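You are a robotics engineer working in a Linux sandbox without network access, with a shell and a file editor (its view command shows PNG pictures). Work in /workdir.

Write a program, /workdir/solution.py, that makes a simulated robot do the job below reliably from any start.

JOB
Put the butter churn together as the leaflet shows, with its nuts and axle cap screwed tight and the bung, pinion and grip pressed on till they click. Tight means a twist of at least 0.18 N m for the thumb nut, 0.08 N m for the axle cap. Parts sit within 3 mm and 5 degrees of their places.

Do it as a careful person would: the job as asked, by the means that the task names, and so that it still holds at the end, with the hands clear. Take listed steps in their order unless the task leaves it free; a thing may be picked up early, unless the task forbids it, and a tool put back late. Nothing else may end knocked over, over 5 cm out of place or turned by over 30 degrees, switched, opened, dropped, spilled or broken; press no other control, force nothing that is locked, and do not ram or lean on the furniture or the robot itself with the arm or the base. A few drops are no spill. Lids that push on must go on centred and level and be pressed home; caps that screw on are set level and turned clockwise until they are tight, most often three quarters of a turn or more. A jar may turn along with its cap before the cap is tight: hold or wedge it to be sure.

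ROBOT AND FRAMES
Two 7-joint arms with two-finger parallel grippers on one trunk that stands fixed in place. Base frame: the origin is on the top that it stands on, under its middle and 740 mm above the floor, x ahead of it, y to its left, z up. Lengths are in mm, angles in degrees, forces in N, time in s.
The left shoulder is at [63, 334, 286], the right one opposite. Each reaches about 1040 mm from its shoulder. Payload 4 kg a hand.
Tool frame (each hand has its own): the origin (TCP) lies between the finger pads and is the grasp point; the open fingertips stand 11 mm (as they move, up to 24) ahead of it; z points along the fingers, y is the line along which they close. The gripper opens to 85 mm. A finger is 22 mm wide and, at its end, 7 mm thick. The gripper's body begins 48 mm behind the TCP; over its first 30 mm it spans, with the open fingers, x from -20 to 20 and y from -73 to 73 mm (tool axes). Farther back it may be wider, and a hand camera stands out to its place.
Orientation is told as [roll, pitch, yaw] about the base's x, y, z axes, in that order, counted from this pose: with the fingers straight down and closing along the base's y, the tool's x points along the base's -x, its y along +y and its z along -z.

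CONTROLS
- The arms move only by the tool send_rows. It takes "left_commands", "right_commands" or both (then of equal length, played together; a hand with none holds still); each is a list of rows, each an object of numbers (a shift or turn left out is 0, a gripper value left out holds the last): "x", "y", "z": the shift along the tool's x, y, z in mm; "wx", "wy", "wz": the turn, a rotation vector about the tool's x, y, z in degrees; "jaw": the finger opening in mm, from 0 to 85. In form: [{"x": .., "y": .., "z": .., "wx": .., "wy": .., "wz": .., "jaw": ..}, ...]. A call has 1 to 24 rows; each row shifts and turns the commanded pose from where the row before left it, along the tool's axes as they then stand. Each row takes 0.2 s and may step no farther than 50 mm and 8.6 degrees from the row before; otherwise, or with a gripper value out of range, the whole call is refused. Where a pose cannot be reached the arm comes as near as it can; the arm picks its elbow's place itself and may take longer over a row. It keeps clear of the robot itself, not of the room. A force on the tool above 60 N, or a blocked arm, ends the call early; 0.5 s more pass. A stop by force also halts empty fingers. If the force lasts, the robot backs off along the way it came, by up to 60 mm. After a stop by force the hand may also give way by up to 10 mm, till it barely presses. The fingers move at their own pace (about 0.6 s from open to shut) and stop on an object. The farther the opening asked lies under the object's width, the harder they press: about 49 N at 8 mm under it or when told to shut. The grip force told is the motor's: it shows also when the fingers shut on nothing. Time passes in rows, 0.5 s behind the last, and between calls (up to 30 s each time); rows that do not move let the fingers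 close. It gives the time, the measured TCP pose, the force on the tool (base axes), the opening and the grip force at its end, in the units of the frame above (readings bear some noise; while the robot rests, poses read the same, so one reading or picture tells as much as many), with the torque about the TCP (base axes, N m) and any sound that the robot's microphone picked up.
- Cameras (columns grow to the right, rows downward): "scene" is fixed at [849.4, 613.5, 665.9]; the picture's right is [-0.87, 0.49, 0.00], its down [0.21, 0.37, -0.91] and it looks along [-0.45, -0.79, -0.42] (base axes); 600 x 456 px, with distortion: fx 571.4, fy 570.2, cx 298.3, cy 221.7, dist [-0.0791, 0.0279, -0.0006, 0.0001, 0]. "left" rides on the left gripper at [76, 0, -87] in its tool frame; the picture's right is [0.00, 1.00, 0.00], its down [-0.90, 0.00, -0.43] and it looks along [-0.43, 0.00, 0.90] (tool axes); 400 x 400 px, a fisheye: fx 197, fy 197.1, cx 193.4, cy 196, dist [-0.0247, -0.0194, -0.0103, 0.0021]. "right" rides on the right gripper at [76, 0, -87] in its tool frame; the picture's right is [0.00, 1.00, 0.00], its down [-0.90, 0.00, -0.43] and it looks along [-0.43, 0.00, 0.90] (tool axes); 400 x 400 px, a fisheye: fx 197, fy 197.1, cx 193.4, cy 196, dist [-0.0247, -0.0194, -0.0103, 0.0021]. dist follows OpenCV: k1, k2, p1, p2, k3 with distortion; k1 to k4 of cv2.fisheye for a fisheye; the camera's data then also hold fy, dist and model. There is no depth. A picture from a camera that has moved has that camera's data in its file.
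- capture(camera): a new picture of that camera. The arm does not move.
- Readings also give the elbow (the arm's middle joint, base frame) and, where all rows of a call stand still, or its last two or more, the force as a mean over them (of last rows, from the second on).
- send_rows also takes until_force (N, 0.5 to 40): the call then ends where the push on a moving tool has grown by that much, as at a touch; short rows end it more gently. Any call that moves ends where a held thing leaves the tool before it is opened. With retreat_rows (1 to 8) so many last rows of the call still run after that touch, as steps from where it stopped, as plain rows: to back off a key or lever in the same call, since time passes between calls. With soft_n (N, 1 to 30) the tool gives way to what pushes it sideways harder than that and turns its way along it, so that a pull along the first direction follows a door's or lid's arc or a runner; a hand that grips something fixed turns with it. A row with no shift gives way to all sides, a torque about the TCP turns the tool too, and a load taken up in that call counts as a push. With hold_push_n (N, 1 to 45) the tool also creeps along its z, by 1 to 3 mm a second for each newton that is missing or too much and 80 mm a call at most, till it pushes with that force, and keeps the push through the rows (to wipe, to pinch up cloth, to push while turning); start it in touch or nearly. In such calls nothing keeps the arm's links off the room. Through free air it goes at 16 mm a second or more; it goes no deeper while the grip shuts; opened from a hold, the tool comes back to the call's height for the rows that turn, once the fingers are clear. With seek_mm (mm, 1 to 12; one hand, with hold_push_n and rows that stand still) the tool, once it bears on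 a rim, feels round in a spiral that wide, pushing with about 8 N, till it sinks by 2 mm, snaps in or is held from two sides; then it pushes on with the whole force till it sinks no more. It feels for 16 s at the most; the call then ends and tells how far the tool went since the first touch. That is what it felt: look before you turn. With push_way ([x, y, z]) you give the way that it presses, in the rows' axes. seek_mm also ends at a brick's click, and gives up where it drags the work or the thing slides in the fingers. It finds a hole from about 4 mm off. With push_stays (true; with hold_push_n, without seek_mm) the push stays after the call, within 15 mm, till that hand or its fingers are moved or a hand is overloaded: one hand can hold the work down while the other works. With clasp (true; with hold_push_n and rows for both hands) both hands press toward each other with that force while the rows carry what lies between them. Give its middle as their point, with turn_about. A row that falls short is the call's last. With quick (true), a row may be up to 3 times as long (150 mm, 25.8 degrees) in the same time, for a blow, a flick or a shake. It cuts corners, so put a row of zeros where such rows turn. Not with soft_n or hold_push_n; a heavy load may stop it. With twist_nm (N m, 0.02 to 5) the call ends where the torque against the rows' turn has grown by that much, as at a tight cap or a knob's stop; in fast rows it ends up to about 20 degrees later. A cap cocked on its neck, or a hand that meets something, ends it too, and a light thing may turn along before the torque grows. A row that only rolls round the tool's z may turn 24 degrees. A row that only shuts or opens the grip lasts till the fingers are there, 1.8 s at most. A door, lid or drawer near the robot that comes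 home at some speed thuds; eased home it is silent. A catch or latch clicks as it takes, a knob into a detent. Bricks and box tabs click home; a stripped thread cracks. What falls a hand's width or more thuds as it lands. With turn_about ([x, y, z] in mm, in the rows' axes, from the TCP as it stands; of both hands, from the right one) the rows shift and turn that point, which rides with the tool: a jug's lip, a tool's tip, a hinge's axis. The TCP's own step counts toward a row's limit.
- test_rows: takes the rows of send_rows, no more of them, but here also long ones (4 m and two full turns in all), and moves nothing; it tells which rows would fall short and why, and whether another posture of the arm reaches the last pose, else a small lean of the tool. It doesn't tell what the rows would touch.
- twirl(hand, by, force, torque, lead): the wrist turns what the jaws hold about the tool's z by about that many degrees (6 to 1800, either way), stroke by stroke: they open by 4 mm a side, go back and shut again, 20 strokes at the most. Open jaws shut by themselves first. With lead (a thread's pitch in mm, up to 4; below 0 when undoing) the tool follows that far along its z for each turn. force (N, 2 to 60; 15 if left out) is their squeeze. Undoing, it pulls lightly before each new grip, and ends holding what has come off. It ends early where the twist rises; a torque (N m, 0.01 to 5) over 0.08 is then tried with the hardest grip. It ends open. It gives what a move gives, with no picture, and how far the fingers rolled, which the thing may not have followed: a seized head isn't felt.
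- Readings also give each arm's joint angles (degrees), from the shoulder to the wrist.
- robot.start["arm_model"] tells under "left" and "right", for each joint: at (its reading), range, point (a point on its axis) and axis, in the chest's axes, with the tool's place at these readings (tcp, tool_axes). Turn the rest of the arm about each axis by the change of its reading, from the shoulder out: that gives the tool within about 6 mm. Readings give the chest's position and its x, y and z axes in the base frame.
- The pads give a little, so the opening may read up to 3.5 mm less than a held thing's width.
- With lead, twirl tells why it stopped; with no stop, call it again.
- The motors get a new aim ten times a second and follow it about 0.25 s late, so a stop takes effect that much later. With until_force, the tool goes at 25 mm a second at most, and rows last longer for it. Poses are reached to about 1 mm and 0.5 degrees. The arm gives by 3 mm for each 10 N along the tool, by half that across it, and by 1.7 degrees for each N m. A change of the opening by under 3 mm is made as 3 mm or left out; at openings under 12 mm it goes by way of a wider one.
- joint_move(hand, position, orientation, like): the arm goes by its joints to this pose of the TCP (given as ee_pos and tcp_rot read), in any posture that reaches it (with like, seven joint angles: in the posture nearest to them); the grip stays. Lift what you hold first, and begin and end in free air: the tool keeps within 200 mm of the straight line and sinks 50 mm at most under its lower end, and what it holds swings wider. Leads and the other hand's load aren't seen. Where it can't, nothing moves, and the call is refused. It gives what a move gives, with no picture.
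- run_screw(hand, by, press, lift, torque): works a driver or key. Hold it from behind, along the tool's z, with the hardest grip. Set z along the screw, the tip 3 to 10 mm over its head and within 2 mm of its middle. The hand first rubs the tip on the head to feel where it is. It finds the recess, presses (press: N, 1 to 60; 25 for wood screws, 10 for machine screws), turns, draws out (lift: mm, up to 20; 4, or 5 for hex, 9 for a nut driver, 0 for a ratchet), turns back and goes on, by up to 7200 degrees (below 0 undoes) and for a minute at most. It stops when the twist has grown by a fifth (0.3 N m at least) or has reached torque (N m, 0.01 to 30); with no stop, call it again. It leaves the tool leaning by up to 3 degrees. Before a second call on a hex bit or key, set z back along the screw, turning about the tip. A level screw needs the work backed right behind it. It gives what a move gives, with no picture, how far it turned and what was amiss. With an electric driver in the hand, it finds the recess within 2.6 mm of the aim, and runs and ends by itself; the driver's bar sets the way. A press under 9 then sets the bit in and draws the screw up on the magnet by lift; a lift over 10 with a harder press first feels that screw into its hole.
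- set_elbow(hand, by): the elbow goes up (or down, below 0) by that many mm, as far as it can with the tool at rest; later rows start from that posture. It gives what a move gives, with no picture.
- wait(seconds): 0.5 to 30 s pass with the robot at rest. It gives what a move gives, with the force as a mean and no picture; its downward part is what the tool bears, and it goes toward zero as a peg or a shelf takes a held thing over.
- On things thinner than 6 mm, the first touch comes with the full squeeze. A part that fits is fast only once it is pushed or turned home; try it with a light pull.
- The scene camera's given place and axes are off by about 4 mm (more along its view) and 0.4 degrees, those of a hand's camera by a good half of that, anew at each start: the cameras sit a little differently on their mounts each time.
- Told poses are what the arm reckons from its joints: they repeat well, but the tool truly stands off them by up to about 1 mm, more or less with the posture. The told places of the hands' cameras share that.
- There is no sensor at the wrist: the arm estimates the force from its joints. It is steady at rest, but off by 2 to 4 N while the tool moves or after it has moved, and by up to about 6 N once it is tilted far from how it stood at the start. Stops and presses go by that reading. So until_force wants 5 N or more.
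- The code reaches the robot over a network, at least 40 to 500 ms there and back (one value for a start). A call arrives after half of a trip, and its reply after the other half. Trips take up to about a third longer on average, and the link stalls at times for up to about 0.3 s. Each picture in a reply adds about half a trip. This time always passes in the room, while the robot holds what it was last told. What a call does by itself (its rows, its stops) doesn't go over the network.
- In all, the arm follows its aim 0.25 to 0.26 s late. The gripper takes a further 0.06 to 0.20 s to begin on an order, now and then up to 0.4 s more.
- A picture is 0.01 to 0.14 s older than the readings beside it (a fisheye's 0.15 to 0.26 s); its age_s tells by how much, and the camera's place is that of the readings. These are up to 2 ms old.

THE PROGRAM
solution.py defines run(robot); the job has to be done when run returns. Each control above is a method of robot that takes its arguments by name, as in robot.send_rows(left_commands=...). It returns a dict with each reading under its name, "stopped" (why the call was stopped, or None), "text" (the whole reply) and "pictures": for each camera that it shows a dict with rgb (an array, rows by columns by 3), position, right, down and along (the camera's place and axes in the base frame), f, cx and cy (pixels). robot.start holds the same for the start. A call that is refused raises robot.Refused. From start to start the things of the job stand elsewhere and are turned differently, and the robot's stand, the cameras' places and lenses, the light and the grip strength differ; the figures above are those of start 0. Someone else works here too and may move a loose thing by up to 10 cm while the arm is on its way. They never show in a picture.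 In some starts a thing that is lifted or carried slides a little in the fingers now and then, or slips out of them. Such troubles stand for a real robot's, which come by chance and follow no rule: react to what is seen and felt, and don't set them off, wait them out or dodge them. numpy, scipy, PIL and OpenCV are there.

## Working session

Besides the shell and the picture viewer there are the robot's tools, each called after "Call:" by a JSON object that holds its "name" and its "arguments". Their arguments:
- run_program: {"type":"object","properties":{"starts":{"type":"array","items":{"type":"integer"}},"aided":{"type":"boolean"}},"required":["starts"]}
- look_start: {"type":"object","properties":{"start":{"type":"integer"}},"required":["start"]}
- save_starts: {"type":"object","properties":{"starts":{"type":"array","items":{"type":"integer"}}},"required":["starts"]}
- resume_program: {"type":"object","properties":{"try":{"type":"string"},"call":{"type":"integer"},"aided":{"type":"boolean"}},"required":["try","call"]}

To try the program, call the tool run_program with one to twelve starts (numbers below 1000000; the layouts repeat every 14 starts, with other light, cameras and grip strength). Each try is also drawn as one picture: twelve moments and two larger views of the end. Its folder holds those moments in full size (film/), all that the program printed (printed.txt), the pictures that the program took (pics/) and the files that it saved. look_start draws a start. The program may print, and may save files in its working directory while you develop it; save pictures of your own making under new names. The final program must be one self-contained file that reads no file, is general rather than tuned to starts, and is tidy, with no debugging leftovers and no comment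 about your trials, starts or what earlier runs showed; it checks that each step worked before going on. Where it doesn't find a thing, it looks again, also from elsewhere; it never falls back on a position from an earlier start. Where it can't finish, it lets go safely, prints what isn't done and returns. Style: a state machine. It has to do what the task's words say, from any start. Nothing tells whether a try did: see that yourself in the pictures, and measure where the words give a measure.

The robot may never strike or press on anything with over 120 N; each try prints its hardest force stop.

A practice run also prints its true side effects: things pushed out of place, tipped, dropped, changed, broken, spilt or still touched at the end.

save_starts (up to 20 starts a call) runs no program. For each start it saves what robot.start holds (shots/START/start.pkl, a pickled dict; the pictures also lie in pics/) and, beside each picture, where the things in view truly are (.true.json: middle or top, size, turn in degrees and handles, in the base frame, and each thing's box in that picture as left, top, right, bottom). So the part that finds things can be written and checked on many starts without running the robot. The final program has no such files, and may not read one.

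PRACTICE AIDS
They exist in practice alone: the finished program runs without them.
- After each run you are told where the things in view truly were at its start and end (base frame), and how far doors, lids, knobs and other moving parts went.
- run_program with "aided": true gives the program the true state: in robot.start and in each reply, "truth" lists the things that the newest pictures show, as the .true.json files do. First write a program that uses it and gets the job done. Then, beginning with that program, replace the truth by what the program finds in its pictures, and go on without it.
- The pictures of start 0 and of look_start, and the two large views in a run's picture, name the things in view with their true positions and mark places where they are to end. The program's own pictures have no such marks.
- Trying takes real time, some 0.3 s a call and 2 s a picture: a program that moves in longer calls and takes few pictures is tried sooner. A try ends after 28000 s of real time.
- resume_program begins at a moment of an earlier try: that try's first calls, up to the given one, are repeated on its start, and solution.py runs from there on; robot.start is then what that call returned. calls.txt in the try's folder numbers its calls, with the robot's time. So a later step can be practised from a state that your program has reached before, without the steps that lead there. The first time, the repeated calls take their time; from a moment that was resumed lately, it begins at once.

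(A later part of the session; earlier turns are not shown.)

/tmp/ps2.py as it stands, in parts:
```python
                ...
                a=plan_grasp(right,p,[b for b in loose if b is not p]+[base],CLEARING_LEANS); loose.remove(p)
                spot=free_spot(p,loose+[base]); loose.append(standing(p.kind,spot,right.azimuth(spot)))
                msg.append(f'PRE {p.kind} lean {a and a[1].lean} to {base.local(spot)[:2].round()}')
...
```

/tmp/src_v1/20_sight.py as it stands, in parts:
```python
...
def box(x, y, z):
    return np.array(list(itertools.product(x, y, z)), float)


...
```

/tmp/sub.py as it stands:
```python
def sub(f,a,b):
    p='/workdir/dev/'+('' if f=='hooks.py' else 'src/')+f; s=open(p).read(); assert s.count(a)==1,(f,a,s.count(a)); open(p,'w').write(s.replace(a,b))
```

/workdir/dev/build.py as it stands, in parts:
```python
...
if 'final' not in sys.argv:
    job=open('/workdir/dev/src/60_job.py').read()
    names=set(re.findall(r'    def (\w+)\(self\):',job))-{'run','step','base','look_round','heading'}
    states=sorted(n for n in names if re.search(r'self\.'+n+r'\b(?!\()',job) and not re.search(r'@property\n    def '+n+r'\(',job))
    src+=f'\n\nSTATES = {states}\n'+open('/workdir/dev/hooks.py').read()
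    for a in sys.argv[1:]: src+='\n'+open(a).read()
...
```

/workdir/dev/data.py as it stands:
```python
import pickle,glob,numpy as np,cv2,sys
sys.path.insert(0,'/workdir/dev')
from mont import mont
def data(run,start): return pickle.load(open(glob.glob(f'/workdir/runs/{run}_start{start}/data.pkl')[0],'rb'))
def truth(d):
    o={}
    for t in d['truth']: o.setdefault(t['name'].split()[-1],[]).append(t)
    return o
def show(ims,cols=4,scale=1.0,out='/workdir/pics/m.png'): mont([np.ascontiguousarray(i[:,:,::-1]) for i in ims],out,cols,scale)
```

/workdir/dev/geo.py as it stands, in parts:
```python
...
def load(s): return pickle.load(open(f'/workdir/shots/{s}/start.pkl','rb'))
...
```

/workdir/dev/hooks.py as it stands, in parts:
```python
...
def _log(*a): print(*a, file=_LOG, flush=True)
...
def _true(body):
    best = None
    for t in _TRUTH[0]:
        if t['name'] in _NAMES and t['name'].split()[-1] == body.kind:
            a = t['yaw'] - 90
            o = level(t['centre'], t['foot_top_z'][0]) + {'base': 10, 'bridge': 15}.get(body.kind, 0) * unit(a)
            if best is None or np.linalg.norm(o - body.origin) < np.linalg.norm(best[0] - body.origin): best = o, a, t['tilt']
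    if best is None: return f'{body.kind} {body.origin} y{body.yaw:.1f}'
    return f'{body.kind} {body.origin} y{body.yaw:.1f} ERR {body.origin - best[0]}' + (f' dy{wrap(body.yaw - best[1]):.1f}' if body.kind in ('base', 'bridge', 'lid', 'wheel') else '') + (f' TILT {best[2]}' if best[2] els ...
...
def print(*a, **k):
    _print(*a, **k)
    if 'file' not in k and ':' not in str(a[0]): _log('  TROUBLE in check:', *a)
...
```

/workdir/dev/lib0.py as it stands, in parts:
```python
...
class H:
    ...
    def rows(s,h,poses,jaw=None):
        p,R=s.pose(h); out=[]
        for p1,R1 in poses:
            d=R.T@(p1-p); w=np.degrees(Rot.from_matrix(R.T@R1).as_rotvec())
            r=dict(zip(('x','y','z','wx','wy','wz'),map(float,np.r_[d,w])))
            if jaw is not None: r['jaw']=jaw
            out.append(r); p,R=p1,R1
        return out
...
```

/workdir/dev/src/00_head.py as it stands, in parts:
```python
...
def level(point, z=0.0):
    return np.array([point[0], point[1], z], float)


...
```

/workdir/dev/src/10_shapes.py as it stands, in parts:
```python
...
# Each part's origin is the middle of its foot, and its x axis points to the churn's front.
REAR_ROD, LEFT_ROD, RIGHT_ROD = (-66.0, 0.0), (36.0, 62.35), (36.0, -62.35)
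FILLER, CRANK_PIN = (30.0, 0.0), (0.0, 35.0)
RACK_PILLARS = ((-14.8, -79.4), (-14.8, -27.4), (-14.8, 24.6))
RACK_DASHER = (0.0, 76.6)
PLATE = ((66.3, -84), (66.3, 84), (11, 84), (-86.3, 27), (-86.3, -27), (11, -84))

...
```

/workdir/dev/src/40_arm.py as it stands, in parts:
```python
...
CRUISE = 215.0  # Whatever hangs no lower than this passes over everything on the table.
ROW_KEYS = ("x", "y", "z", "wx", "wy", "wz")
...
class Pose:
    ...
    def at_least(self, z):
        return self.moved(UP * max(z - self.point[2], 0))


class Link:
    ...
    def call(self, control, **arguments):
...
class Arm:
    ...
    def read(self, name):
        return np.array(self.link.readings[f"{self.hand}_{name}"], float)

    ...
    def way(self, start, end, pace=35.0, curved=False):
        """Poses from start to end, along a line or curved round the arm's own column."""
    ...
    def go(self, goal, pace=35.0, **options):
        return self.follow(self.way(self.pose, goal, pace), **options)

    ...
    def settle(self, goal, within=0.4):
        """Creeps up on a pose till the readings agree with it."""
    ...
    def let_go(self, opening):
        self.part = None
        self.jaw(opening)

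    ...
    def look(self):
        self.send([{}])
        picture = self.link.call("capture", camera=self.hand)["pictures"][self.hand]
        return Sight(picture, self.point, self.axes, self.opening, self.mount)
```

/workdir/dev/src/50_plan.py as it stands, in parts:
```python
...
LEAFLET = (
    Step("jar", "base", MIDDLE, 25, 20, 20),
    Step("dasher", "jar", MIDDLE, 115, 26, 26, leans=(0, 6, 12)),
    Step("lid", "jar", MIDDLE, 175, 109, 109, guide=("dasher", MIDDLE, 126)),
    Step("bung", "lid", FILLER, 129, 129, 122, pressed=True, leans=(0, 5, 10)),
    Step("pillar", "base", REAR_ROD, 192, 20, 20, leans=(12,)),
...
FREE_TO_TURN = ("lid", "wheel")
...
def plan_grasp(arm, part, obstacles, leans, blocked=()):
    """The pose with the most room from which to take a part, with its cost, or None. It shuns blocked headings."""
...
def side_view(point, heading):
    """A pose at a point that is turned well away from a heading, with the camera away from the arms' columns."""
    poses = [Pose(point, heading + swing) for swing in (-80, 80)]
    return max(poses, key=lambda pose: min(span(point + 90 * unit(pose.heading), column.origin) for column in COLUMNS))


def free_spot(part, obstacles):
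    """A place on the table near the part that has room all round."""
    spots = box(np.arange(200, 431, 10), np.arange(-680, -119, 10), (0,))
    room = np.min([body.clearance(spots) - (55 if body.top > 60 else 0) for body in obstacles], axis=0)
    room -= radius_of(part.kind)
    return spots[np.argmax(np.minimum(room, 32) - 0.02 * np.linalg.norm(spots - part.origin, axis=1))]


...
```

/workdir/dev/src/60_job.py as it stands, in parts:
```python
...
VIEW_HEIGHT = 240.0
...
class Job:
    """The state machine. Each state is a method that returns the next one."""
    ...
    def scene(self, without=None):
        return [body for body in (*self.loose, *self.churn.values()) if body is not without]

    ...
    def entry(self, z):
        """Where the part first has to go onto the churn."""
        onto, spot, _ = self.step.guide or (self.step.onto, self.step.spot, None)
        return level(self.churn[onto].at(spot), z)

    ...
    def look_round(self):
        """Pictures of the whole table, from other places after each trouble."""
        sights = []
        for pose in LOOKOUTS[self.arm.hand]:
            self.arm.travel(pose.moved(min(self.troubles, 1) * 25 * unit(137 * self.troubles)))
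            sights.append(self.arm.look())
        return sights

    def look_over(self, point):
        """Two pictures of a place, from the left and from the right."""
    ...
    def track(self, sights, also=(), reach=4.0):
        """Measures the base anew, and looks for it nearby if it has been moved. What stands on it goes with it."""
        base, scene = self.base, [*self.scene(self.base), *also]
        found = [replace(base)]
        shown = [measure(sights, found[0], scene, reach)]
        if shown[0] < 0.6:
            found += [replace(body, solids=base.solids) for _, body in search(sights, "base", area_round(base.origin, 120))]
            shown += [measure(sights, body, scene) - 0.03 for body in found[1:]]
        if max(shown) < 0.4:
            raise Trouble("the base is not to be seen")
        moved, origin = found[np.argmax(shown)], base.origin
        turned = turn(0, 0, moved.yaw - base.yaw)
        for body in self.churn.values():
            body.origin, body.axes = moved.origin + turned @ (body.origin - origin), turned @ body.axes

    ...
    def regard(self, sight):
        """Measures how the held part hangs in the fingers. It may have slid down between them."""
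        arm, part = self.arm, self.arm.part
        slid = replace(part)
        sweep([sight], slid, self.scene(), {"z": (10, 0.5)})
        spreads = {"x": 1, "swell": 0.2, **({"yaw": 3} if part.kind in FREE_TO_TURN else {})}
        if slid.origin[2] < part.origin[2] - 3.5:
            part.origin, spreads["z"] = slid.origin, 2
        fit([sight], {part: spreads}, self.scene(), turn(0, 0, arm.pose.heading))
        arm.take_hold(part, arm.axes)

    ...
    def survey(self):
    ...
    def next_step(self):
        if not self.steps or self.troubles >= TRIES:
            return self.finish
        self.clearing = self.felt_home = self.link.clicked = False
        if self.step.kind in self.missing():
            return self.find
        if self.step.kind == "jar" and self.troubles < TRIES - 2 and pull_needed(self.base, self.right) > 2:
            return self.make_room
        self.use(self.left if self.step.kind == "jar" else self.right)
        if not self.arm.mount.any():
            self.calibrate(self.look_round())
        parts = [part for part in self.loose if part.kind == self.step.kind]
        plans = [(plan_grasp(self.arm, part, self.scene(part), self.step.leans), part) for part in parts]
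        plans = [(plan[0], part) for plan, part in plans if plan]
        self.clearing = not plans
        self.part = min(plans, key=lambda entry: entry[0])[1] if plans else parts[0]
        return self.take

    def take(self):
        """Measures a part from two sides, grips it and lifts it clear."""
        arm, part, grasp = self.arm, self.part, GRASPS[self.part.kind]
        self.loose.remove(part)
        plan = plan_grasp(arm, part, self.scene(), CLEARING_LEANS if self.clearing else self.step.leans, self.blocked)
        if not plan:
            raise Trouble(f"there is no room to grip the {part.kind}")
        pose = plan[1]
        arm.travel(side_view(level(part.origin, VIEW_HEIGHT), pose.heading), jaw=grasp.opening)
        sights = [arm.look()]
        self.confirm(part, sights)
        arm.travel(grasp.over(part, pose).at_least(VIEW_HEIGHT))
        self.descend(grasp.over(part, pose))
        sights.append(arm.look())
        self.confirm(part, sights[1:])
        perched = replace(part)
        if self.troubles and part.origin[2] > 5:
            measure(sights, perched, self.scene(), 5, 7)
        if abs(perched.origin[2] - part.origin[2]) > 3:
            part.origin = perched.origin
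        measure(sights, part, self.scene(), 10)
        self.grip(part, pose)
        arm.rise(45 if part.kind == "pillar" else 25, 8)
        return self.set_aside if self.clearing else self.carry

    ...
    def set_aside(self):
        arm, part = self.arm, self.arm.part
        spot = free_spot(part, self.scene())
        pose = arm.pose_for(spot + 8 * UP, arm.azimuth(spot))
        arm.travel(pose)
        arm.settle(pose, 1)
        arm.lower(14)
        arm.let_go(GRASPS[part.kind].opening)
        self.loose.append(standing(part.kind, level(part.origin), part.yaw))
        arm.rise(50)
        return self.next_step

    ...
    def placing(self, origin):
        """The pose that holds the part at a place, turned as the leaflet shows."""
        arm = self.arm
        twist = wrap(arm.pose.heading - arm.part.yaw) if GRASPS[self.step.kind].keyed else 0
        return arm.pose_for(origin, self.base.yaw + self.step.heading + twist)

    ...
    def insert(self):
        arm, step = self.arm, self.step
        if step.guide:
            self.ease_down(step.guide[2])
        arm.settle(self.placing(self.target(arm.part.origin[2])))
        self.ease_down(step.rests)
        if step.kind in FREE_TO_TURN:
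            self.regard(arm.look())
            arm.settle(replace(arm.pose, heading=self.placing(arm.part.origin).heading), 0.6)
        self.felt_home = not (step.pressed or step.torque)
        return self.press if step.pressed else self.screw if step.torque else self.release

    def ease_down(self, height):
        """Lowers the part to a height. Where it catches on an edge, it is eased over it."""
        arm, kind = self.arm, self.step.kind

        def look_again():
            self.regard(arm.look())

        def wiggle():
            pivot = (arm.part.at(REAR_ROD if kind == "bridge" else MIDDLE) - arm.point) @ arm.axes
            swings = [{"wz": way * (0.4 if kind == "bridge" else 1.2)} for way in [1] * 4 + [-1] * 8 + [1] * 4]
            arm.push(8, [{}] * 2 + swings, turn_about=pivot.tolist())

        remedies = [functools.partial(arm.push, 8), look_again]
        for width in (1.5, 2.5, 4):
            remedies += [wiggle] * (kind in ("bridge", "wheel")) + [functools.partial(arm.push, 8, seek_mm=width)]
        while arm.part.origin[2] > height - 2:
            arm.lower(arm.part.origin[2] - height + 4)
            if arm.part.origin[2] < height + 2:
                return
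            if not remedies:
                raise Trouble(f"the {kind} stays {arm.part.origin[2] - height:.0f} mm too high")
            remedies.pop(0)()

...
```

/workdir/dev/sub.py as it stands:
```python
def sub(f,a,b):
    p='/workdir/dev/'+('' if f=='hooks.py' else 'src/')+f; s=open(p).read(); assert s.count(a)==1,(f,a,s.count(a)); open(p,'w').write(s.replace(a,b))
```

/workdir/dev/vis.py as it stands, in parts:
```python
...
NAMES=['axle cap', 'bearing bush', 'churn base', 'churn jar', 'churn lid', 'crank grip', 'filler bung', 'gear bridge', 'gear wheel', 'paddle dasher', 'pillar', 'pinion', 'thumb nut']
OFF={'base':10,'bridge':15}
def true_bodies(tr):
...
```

```bash
cd /workdir && dev/D 022_start40 '^aim lid' '^regrip' 180 | grep -v '^ \. [0-9.]* [12] \[' | head -40;  dev/D 022_start29 '^aim wheel' '^regrip' 180 | grep -v '^ \. [0-9.]* [12] \[' | head -40
```

```text
aim lid t=444.7
 look #39 lid [252.3 -385.6 198.] y-10.3 ERR [-1.7 0.4 0.] dy0.7
 fit 0.85/409 moved [-0.1 0.2 0.] base [252.5 -386. 0.] y-10.4 ERR [-0.3 0.9 0.] dy0.6
 fit 0.62/433 moved [-0.1 0. 0.] lid [252.2 -385.5 198.] y-8.3 ERR [-1.8 0.5 0.] dy2.7
insert lid t=446.6
 . 452.0 24 uf: 7.0 [252.2 -385.4 160.6] h-13.0 l0.0 F[0. -2.9 -0.4] w24.0
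 . 452.8 1 uf: 7.0 [252. -385.2 158.] h-13.0 l0.1 F[0.1 -1.3 -0.1] w24.0
 . 455.5 7 uf: 7.0 [252.7 -386.4 147.7] h-13.0 l0.1 F[-0.5 -1.9 0.3] w24.0 @ 7 
 look #40 lid [252.6 -386.2 110.6] y-10.7 ERR [-1.4 0.8 1.6] dy7.3 TILT 2
 fit 0.65/412 moved [0.4 -0.1 0.] lid [253. -386.3 110.6] y-12.8 ERR [-1. 0.7 1.6] dy5.2 TILT 2
release lid t=458.0
 . 461.1 7 [252.5 -385.4 239.8] h-10.7 l0.2 F[-1. -1.5 -0.1] w39.5
check lid t=461.1
 . 463.3 8 [252.2 -385.7 239.4] h39.0 l0.2 F[-0.4 -2.6 -1.2] w59.5
 look #41 
 . 468.9 16 [253. -386.3 239.6] h-71.5 l-0.2 F[-0.6 -1.9 0.] w59.5
 look #42 
 fit 0.76/670 moved [0.3 -0. 0.] base [252.9 -386.1 0.] y-10.6 ERR [0. 0.8 0.] dy0.4
 search lid [0.83@255,-386]
 fit 0.75/617 moved [-0.1 0.3 0.] lid [253.6 -386.3 109.] y-16.3 ERR [-0.4 0.7 0.] dy-0.3
 TROUBLE in check: the lid is not right yet (0.0 mm high, 0.8 mm aside, 5.7 degrees askew)
regrip lid t=470.7
aim wheel t=1502.1
 look #88 wheel [184. -384.3 213.6] y-0.1 ERR [-1. -1.3 -0.4] dy-0.1
 fit 0.67/745 moved [-0.1 0. 0.] base [249.7 -384.9 0.] y-0.1 ERR [-0.3 -2.9 0.] dy-0.1
 fit 0.29/256 moved [0.4 -0. 0.] wheel [184.4 -384.3 213.6] y1.8 ERR [-0.6 -1.3 -0.4] dy1.8
insert wheel t=1505.1
 . 1507.3 19 uf: 7.0 [183.6 -384.1 225.5] h-2.1 l0.0 F[-0.7 -0.1 -2.1] w22.0 @ 7 
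 . 1509.2 5 push: 8 [183.4 -383.2 221.9] h-2.1 l-0.1 F[0.9 2.7 -0.2] w22.0
 . 1511.0 13 uf: 7.0 [183.5 -383.2 215.6] h-2.1 l-0.3 F[1.3 1.5 -2.7] w22.0 @ 5 
 look #89 wheel [184. -383. 180.9] y0.2 ERR [0. 0. 0.9] dy2.2 TILT 1
 fit 0.30/260 moved [0.2 -0. 0.] wheel [184.2 -383. 180.9] y5.4 ERR [0.2 0. 0.9] dy7.4 TILT 1
 . 1514.4 11 uf: 7.0 [183.5 -383.3 211.4] h-2.1 l-0.3 F[1.8 1.9 -2.7] w22.0 @ 4 
 . 1518.9 18 push: 8 [183.6 -383.7 194.6] h-2.0 l-0.3 F[-0.1 7.6 1.7] w22.0
 . 1520.2 3 uf: 7.0 [183.9 -383.2 193.3] h-2.1 l-0.2 F[-1. 4. 0.9] w22.0 @ 2 
 look #90 wheel [184.4 -383.4 158.7] y5.4 ERR [0.4 -0.4 0.7] dy7.4 TILT 1
 fit 0.30/240 moved [-0.2 0. 0.] wheel [184.2 -383.4 158.7] y5.7 ERR [0.2 -0.4 0.7] dy7.7 TILT 1
release wheel t=1525.1
 . 1529.0 4 [184. -384.7 240.4] h-7.8 l-0.1 F[-2.6 -1.6 0.2] w34.6
check wheel t=1529.0
 . 1531.3 7 [187.6 -386.9 239.4] h31.6 l0.1 F[-2.4 0.1 2.1] w60.5
 look #91 
 . 1538.4 16 [187.9 -386.7 239.3] h-79.2 l0.2 F[-2.1 0.8 1.4] w60.5
 look #92 
 fit 0.62/1518 moved [0.3 -0.1 0.] base [249.5 -384.5 0.] y0.1 ERR [-0.5 -2.5 0.] dy0.1
 search wheel [0.90@184,-385]
 fit 0.49/464 moved [-0.3 -0.1 0.] wheel [184. -383.9 159.] y-7.2 ERR [-1. -1.9 0.] dy-0.2
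 TROUBLE in check: the wheel is not right yet (0.0 mm high, 0.8 mm aside, 7.3 degrees askew)
regrip wheel t=1540.7
```

```bash
cd /workdir && grep -h mount runs/022_start29/log.txt; python3 - <<'EOF'
import re,glob,collections,numpy as np
for f in sorted(glob.glob('/workdir/runs/022_*/log.txt')):
    st=None;v=collections.defaultdict(list)
    for l in open(f):
        if not l.startswith(' '): st=l.split()[0]; kind=(l.split()+[''])[1]
        m=re.match(r'    fit ([\d.]+)/(\d+) moved .* base .*ERR \[(.*?)\]',l)
        if m and st in('aim','check') and kind!='jar': v[st].append([float(x) for x in m.group(3).split()][:2])
        m=re.match(r'    look #\d+ (\w+) .*ERR \[(.*?)\]',l)
        if m and st=='aim' and kind not in('jar',): v['held'].append([float(x) for x in m.group(2).split()][:2])
    print(f[-15:-8],*[f'{k} {np.median(x,0).round(1)} sd {np.std(x,0).round(1)}' for k,x in v.items()])
EOF
dev/S 022_start29 | grep -E '^(aim|check) |fit.* base ' | cut -c1-100 | tail -42
```

```text
    mount [3.1, -1.07, -2.07, 0.0, -0.27, 0.0]
    mount [3.16, -1.07, -2.09, 0.0, -0.27, 0.0]
    mount [0.19, 0.48, 1.18, 0.08, 0.2, 0.2]
    mount [-0.0, 0.47, 1.35, 0.09, 0.23, 0.22]
start27 held [-0.8  0.1] sd [0.5 0.5] aim [-0.2  0. ] sd [0.4 0.3] check [0. 0.] sd [ 5.8 21.3]
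start28 held [-1.1 -0.2] sd [0.4 0.3] aim [-0.2  0.1] sd [0.6 0.4] check [-0.2  0. ] sd [ 4.5 19. ]
start29 held [-0.8 -0.9] sd [0.5 0.6] aim [-0.6 -1.8] sd [0.5 0.7] check [-0.6 -2.2] sd [ 8.7 33. ]
start30 held [0.2 0.1] sd [0.1 0.1] aim [ 0.2 -0.4] sd [0.3 0.1] check [0.5 0. ] sd [0.1 0.1]
start31 held [-0.4  0. ] sd [0.6 0.5] aim [-0.4 -0.4] sd [0.5 0.4] check [-0.4 -0.4] sd [0.3 0.3]
start33 held [-0.3 -0.2] sd [0.6 0.6] aim [-0.6 -0.2] sd [0.5 0.4] check [-0.2 -0.1] sd [11.7 24.6]
start34 held [ 0.4 -0.2] sd [0.6 0.4] aim [0.8 0.2] sd [0.4 0.2] check [0.8 0.2] sd [0.2 0.2]
start36 held [-0.   0.4] sd [0.5 0.6] aim [-0.1  0.2] sd [0.4 0.4] check [0.4 0.4] sd [28.2 32.2]
start37 held [-0.2 -0.9] sd [0.5 0.5] aim [ 0.4 -1. ] sd [0.5 0.7] check [ 0.6 -0.8] sd [0.4 0.5]
start39 held [0.3 0.5] sd [0.4 0.5] aim [0.5 0.8] sd [0.5 0.5] check [0.6 0.8] sd [ 9.8 22.9]
start40 held [-1.1  0.3] sd [0.4 0.4] aim [-0.2  0.8] sd [0.5 0.3] check [0.  0.8] sd [0.2 0.1]
aim bush t=840.4
 fit 0.70/877 moved [-0. -0.5 0.] base [248.6 -384.1 0.] y0.3 ERR [-1.4 -2.3 0.] dy-0.7
check bush t=865.3
 fit 0.63/1628 moved [0.4 -0.2 0.] base [249. -383.8 0.] y0.1 ERR [-1. -2. 0.] dy-0.9
aim nut t=912.9
 fit 0.63/767 moved [0.1 0.1 0.] base [248.1 -384.3 0.] y0.4 ERR [-1.9 -2.4 0.] dy-0.6
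check nut t=1115.5
 fit 0.67/1597 moved [0.3 -0.1 0.] base [248.8 -383.8 0.] y-0.0 ERR [-1.2 -1.8 0.] dy-0.0
aim nut t=1166.0
 fit 0.64/805 moved [0.1 -0.1 0.] base [248.9 -382.9 0.] y-0.2 ERR [-1.1 -0.9 0.] dy-0.2
check nut t=1381.0
 fit 0.67/1614 moved [0.2 -0.1 0.] base [249.6 -383.5 0.] y-0.1 ERR [-0.4 -1.5 0.] dy-0.1
aim pinion t=1428.6
 fit 0.68/941 moved [-0.2 -0.3 0.] base [249.5 -383.8 0.] y-0.1 ERR [-0.5 -1.8 0.] dy-0.1
check pinion t=1452.7
 fit 0.63/1649 moved [0.3 -0. 0.] base [249.8 -383.9 0.] y-0.2 ERR [-0.2 -1.9 0.] dy-0.2
aim wheel t=1502.1
 fit 0.67/745 moved [-0.1 0. 0.] base [249.7 -384.9 0.] y-0.1 ERR [-0.3 -2.9 0.] dy-0.1
check wheel t=1529.0
 fit 0.62/1518 moved [0.3 -0.1 0.] base [249.5 -384.5 0.] y0.1 ERR [-0.5 -2.5 0.] dy0.1
check wheel t=1567.4
 fit 0.57/1538 moved [0.2 0. 0.] base [249.7 -384.5 0.] y0.2 ERR [-0.3 -2.6 0.] dy-0.8
 fit 0.30/1366 moved [0.1 0.5 0.] base [237.6 -392. 0.] y11.6 ERR [-12.3 -10.2 0.] dy10.6
 fit 0.15/1704 moved [-0.4 -0.5 0.] base [260.1 -428. 0.] y9.4 ERR [10.1 -46.2 0.] dy8.4
 fit 0.11/1564 moved [-0.4 0.4 0.] base [234.1 -457.1 0.] y-51.0 ERR [-15.9 -75.3 0.] dy-52.0
 fit 0.57/1538 moved [0.2 0. 0.] base [249.7 -384.5 0.] y0.2 ERR [-0.3 -2.6 0.] dy-0.8
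aim cap t=1616.5
 fit 0.65/727 moved [0.2 -0.1 0.] base [249. -385.1 0.] y0.1 ERR [-1. -3.2 0.] dy-0.9
check cap t=1765.2
 fit 0.60/1521 moved [0. 0.1 0.] base [249.5 -384.5 0.] y0.4 ERR [0.5 -2.6 0.] dy-0.6
 fit 0.15/1699 moved [-0.6 -0.2 0.] base [260.4 -428.3 0.] y9.9 ERR [11.4 -46.5 0.] dy8.9
 fit 0.11/1558 moved [0.2 -0.3 0.] base [232.2 -459.3 0.] y-45.4 ERR [-16.8 -77.5 0.] dy-46.4
 fit 0.24/1445 moved [0.5 0.6 0.] base [243.5 -393.5 0.] y15.6 ERR [-5.5 -11.7 0.] dy14.6
 fit 0.60/1521 moved [-0.5 -0.4 0.] base [249.5 -384.5 0.] y0.4 ERR [0.5 -2.6 0.] dy-0.6
aim grip t=1812.7
 fit 0.62/752 moved [-0.1 -0.1 0.] base [248.4 -384.5 0.] y0.1 ERR [-0.6 -2.7 0.] dy-0.9
check grip t=1827.4
 fit 0.58/1678 moved [0.1 -0.2 0.] base [249. -384.3 0.] y0.4 ERR [-0. -2.4 0.] dy-0.6
 fit 0.22/1440 moved [-0.1 0.4 0.] base [230.4 -384.1 0.] y-0.2 ERR [-18.6 -2.3 0.] dy-1.2
 fit 0.12/1587 moved [-0. 0.1 0.] base [226.4 -321.4 0.] y48.2 ERR [-22.6 60.4 0.] dy47.2
 fit 0.14/1607 moved [-0.2 -0.3 0.] base [246.2 -330.8 0.] y37.7 ERR [-2.8 51. 0.] dy36.7
 fit 0.09/1333 moved [0.3 0.1 0.] base [222.7 -487.4 0.] y-46.2 ERR [-26.3 -105.6 0.] dy-47.2
```

```bash
cd /workdir && python3 - <<'EOF'
import glob,numpy as np,collections
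acc=collections.defaultdict(list)
for f in sorted(glob.glob('runs/02[02]_*/log.txt')):
    F=[l.split()[1:] for l in open(f) if l.startswith('FINAL')]
    F=[(k,np.array([float(x),float(y)]),float(z),float(a)) for k,x,y,z,a,t in F]
    b=[x for x in F if x[0]=='base']
    nuts=[x for x in F if x[0]=='nut' and x[2]>100]
    if not b or len(nuts)<2: continue
    _,o,_,a=b[0]; a=np.radians(a-90); R=np.array([[np.cos(a),-np.sin(a)],[np.sin(a),np.cos(a)]])
    w=[x for x in F if x[0]=='wheel']
    for k,p,z,ya in F:
        if z<15: continue
        q=(p-o)@R
        acc[k+('' if k not in('pillar','nut') else ('L' if q[1]>30 else 'R' if q[1]<-30 else 'B'))].append(q)
        if k=='grip': acc['gripr'].append([np.linalg.norm(p-[x for x in F if x[0]=='cap'][0][1]),0])
for k,v in acc.items(): print(k,len(v),np.mean(v,0).round(2),np.std(v,0).round(2))
EOF
```

```text
jar 18 [10.19 -0.28] [0.62 0.74]
dasher 18 [10.3  -0.34] [0.46 0.72]
lid 18 [10.7 -0.4] [0.48 0.74]
pillarB 18 [-55.18   0.28] [0.39 0.53]
pillarR 18 [ 46.   -61.81] [0.53 0.56]
pillarL 18 [46.11 62.28] [0.54 0.44]
bridge 18 [-3.96 -0.11] [0.24 0.54]
bush 17 [10.62 -0.25] [0.51 0.65]
wheel 16 [-55.14  -0.09] [0.15 0.57]
bung 18 [40.75 -0.08] [0.49 0.75]
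nutR 18 [ 45.98 -61.87] [0.48 0.51]
nutL 18 [46.11 62.12] [0.51 0.37]
pinion 17 [10.39 -0.38] [0.51 0.82]
cap 15 [-55.2    0.12] [0.25 0.59]
grip 9 [-54.78  33.75] [0.62 0.51]
gripr 9 [33.73  0.  ] [0.48 0.  ]
```

```bash
cd /workdir && dev/D 022_start30 '^carry pillar' '^take' 180 | head -24; ls runs/022_start30/pics | wc -l; cat > /tmp/t.py <<'EOF'
exec(open('/workdir/dev/vis.py').read())
R=data('022',30); ids=[i for i,d in enumerate(R) if d['tag']=='find' and d['kind']=='pillar'][:3]
print(ids); show([R[i]['pic']['rgb'] for i in ids],3,1.2)
EOF
python3 /tmp/t.py
```

```text
carry pillar t=535.7
 . 538.4 20 [134. -645.9 344.7] h-74.0 l12.1 F[-0.2 -0.9 0.6] w0.0 heard: thud @ 9 the held thing left the tool; the commanded pose is now the measured one
 TROUBLE in carry: the pillar slipped out of the fingers
recover pillar t=538.4
 . 540.0 1 [134. -645.8 344.6] h-73.9 l12.1 F[-0.7 -1.3 0.2] w32.9
 . 541.2 1 [134. -645.8 344.6] h-73.9 l12.1 F[-0.7 -1.4 0.2] w32.9
find pillar t=541.2
 . 544.0 9 [132.4 -642.1 240.3] h-21.8 l-0.3 F[-0.6 -1.3 0.6] w60.0
 . 545.3 2 [132.4 -642.2 239.3] h-21.9 l0.3 F[-1.1 -1.4 1.3] w60.0
 . 546.6 1 [132.4 -642.1 239.4] h-21.9 l0.3 F[-1.1 -1.5 1.3] w60.0
 look #41 
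 TRUTH pillar [94.0, -641.0, 67.0] [9.0, 124.0] yaw 89.0 tilt 28
 TRUTH pillar [76.0, -651.0, 70.0] [10.0, 130.0] yaw 68.0 tilt 0
 TRUTH pillar [97.0, -600.0, 70.0] [10.0, 131.0] yaw 66.0 tilt 4
 . 551.5 16 [132.3 -642. 239.6] h-132.5 l0.0 F[-0.9 -0.3 -0.3] w60.0
 . 553.0 2 [132.2 -642.1 239.6] h-131.8 l0.0 F[-0.5 -0.4 -0.6] w60.0
 . 554.2 1 [132.2 -642.1 239.6] h-131.8 l0.0 F[-0.5 -0.5 -0.5] w60.0
 look #42 
 TRUTH pillar [94.0, -641.0, 67.0] [9.0, 124.0] yaw 89.0 tilt 28
 TRUTH pillar [76.0, -651.0, 70.0] [10.0, 130.0] yaw 68.0 tilt 0
 TRUTH pillar [97.0, -600.0, 70.0] [10.0, 131.0] yaw 66.0 tilt 4
 fit 0.13/137 moved [-1.6 1.4 0.] pillar [51.6 -702.3 10.] y0.0 ERR [-24.4 -51.3 -0.]
 . 558.2 11 [143. -502.8 291.2] h-61.7 l0.3 F[-0.1 -1.3 0.1] w60.0
 . 559.6 2 [143.1 -503.1 290.] h-61.9 l0.0 F[0.1 -0.4 0.1] w60.0
174
[41, 42, 43]
```

View /workdir/pics/m.png

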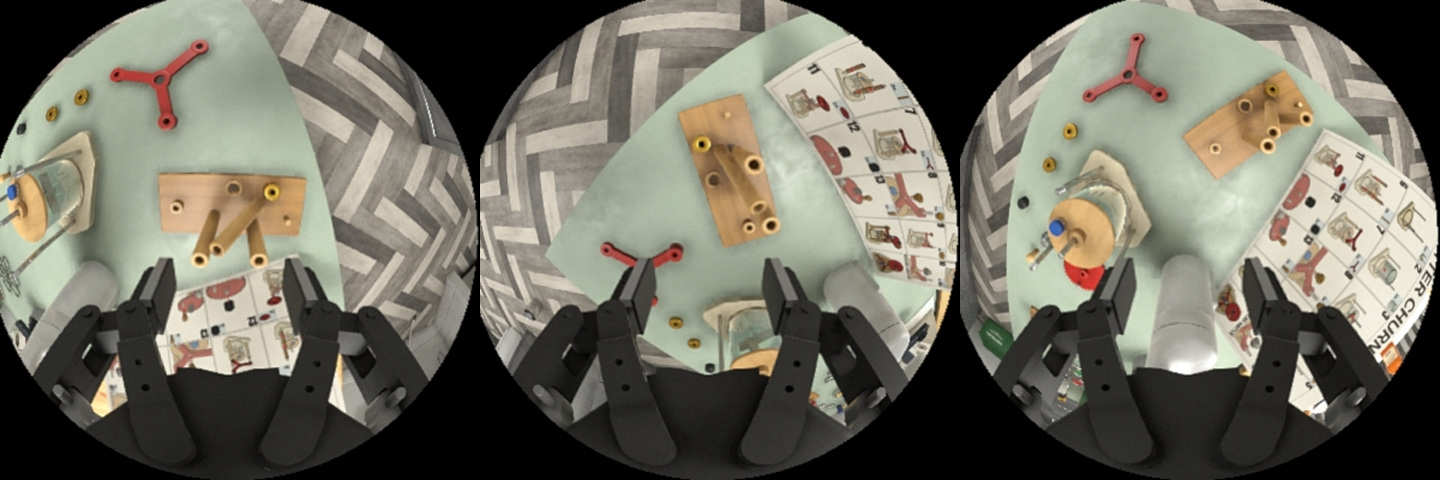

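```bash
cd /workdir && python3 - <<'EOF'
import sys; sys.path.insert(0,'/workdir/dev')
from sub import sub
sub('10_shapes.py','(-66.0, 0.0), (36.0, 62.35), (36.0, -62.35)','(-65.6, 0.0), (35.7, 62.1), (35.7, -62.1)')
sub('10_shapes.py','(30.0, 0.0), (0.0, 35.0)','(30.0, 0.0), (0.0, 34.0)')
sub('10_shapes.py','((66.3, -84), (66.3, 84), (11, 84), (-86.3, 27), (-86.3, -27), (11, -84))','((66, -84), (66, 84), (10.7, 84), (-86.5, 27), (-86.5, -27), (10.7, -84))')
sub('60_job.py','''        if shown[0] < 0.6:''','''        if shown[0] < 0.5:''')
sub('60_job.py','''        if max(shown) < 0.4:''','''        if max(shown) < 0.38:''')
sub('60_job.py','''        spreads = {"x": 1, "swell": 0.2, **({"yaw": 3} if part.kind in FREE_TO_TURN else {})}
''','''        spreads = {"x": 1, "swell": 0.2}
''')
sub('60_job.py','''        if step.kind in FREE_TO_TURN:
            self.regard(arm.look())
            arm.settle(replace(arm.pose, heading=self.placing(arm.part.origin).heading), 0.6)
''','')
sub('60_job.py','''            if arm.part.origin[2] < height + 2:''','''            if arm.part.origin[2] < height + 3:''')
sub('60_job.py','''side_view(level(part.origin, VIEW_HEIGHT), pose.heading)''','''side_view(level(pose.point, VIEW_HEIGHT), pose.heading)''')
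sub('50_plan.py','''def free_spot(part, obstacles):
    """A place on the table near the part that has room all round."""
    spots = box(np.arange(200, 431, 10), np.arange(-680, -119, 10), (0,))
''','''def free_spot(arm, part, obstacles):
    """A place on the table near the part that has room all round, and that the arm reaches with its hand upright."""
    spots = box(np.arange(200, 421, 10), np.arange(-680, -119, 10), (0,))
    spots = spots[np.linalg.norm(spots - level(arm.shoulder), axis=1) > (285 if part.kind == "bridge" else 255)]
''')
sub('60_job.py','free_spot(part, self.scene())','free_spot(arm, part, self.scene())')
sub('60_job.py','''        self.clearing = not plans
''','''        self.clearing = not plans
        self.troubles += self.clearing
''')
for f in ('dev/hooks.py','dev/vis.py'):
    s=open(f).read().replace("{'base': 10, 'bridge': 15}","{'base': 10.4, 'bridge': 14.4}").replace("{'base':10,'bridge':15}","{'base':10.4,'bridge':14.4}"); open(f,'w').write(s)
EOF
sed -i 's/free_spot(p,/free_spot(right,p,/' /tmp/ps2.py; cp /tmp/ps2.py dev/plansim2.py; python3 dev/plansim2.py | cut -c1-200
python3 -c "
import pickle
R=pickle.load(open('/workdir/runs/022_start30/data.pkl','rb'))
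for t in R[41]['truth']:
    if t['name']=='pillar': print(t)"
grep -B1 'TROUBLE in set_aside' runs/022_start40/log.txt | cut -c1-200
cat > dev/droptest.py <<'EOF'

def run(robot):
    import random
    j = _J[0] = Job(robot); arm = j.right
    rnd = random.Random(int(robot.start['pictures']['scene']['rgb'].sum()))
    try:
        j.survey()
        for kind in ('grip', 'cap', 'nut', 'nut', 'pinion', 'bush', 'bung', 'dasher', 'pillar', 'pillar', 'pillar'):
            j.steps = [s for s in LEAFLET if s.kind == kind][-1:]; j.troubles = 0
            parts = [p for p in j.loose if p.kind == kind]
            if not parts: continue
            j.part = parts[0]
            j.clearing = not plan_grasp(arm, j.part, j.scene(j.part), j.step.leans)
            try:
                j.take()
                goal = j.placing(j.entry(j.step.meets + 22)); hang = arm.point[2] - arm.part.origin[2]
                start = arm.pose; up, over = start.at_least(CRUISE + hang), goal.at_least(CRUISE + hang)
                poses = arm.way(start, up) + arm.way(up, over, curved=True)
                k = rnd.randint(0, 7); rows, point, axes = [], arm.point, arm.axes
                for i, pose in enumerate(poses[:k + 2]):
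                    step = np.r_[(pose.point - point) @ axes, Rotation.from_matrix(axes.T @ pose.axes).as_rotvec(degrees=True)]
                    rows.append({**dict(zip(ROW_KEYS, step.tolist())), **({'jaw': arm.width + 7} if i >= k - 1 else {})})
                    point, axes = pose.point, pose.axes
                arm.part = None
                j.link.call('send_rows', right_commands=rows)
                arm.go(arm.pose.at_least(VIEW_HEIGHT), 20)
                _STATE[0] = 'dropped'; j.look_over(j.part.origin)
                ts = [t for t in _TRUTH[0] if t['name'] in _NAMES and t['name'].split()[-1] == kind]
                _log('DROP', kind, 'k', k, 'from', j.part.origin, '|', *[f"{t['centre']} z{t['foot_top_z']} yaw {t['yaw']} tilt {t['tilt']};" for t in ts])
            except Trouble as e:
                _log('DROP', kind, 'failed', e); arm.let_go(40); arm.go(arm.pose.at_least(VIEW_HEIGHT), 20)
        _STATE[0] = 'round'; j.look_round()
    finally:
        _pk.dump(_REC, open('data.pkl', 'wb'))
EOF
python3 dev/build.py dev/droptest.py
```

```text
0 pull 17 [-8]  | [8] 
1 pull 27 [-8] PRE nut lean 0 to [ 175. -113.] | [8] PRE nut lean 0 to [ 175. -113.]
2 pull 23 [-8] pinion ASIDE lean 8 room 11; wheel ASIDE lean 8 room 25 | [8] wheel ASIDE lean 8 room 9
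3 pull 11 [-8] PRE pinion lean 0 to [176.  86.] | [8] PRE pinion lean 0 to [176.  86.]
4 pull 26 [-8] wheel ASIDE lean 8 room 17 | [8] wheel ASIDE lean 8 room 7
5 pull 23 [-8] PRE nut lean 0 to [170. -75.] | [8] PRE nut lean 0 to [170. -75.]
6 pull 33 [-8]  | [8] 
7 pull 24 [-8]  | [8] wheel ASIDE lean 14 room 14
8 pull 39 [-8] PRE nut lean 0 to [170.  -5.] | [8] PRE nut lean 0 to [170.  -5.]
9 pull 23 [-8] PRE pinion lean 0 to [180.  65.] | [8] PRE pinion lean 0 to [180.  65.]
10 pull 4 [-8]  | [8] 
11 pull 13 [-8]  | [8] 
12 pull 23 [-8] PRE pinion lean 0 to [180.  75.]; wheel ASIDE lean 14 room 23 | [8] PRE pinion lean 0 to [180.  75.]; nut ASIDE lean 14 room 13; wheel ASIDE lean 14 room 6; cap ASIDE lean 8 room 13
13 pull 21 [-8]  | [8] 
{'name': 'pillar', 'centre': [94.0, -641.0, 67.0], 'size': [18.0, 17.0, 120.0], 'yaw': 89.0, 'tilt': 28, 'foot_top_z': [9.0, 124.0]}
{'name': 'pillar', 'centre': [76.0, -651.0, 70.0], 'size': [18.0, 17.0, 120.0], 'yaw': 68.0, 'tilt': 0, 'foot_top_z': [10.0, 130.0]}
{'name': 'pillar', 'centre': [97.0, -600.0, 70.0], 'size': [18.0, 17.0, 120.0], 'yaw': 66.0, 'tilt': 4, 'foot_top_z': [10.0, 131.0]}
      . 3448.3 send_7  [ 210.3 -178.   178. ] h44.2 l7.8 F[-1.  -1.5  0. ] w0.0 stopped in row 4 (right hand): the held thing left the tool; the commanded pose is now the measured one
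  TROUBLE in set_aside: the wheel slipped out of the fingers
--
      . 4492.5 send_7  [ 211.1 -177.9  250.1] h45.0 l7.7 F[-0.1 -2.8  0.9] w0.0 heard: thud stopped in row 7 (right hand): the held thing left the tool; the commanded pose is now the measured one
  TROUBLE in set_aside: the wheel slipped out of the fingers
1480 lines ['aim', 'carry', 'check', 'find', 'finish', 'insert', 'make_room', 'next_step', 'press', 'press_on_top', 'pull_base', 'recover', 'regrip', 'release', 'screw', 'set_aside', 'survey', 'take', 'thread_jar']
```

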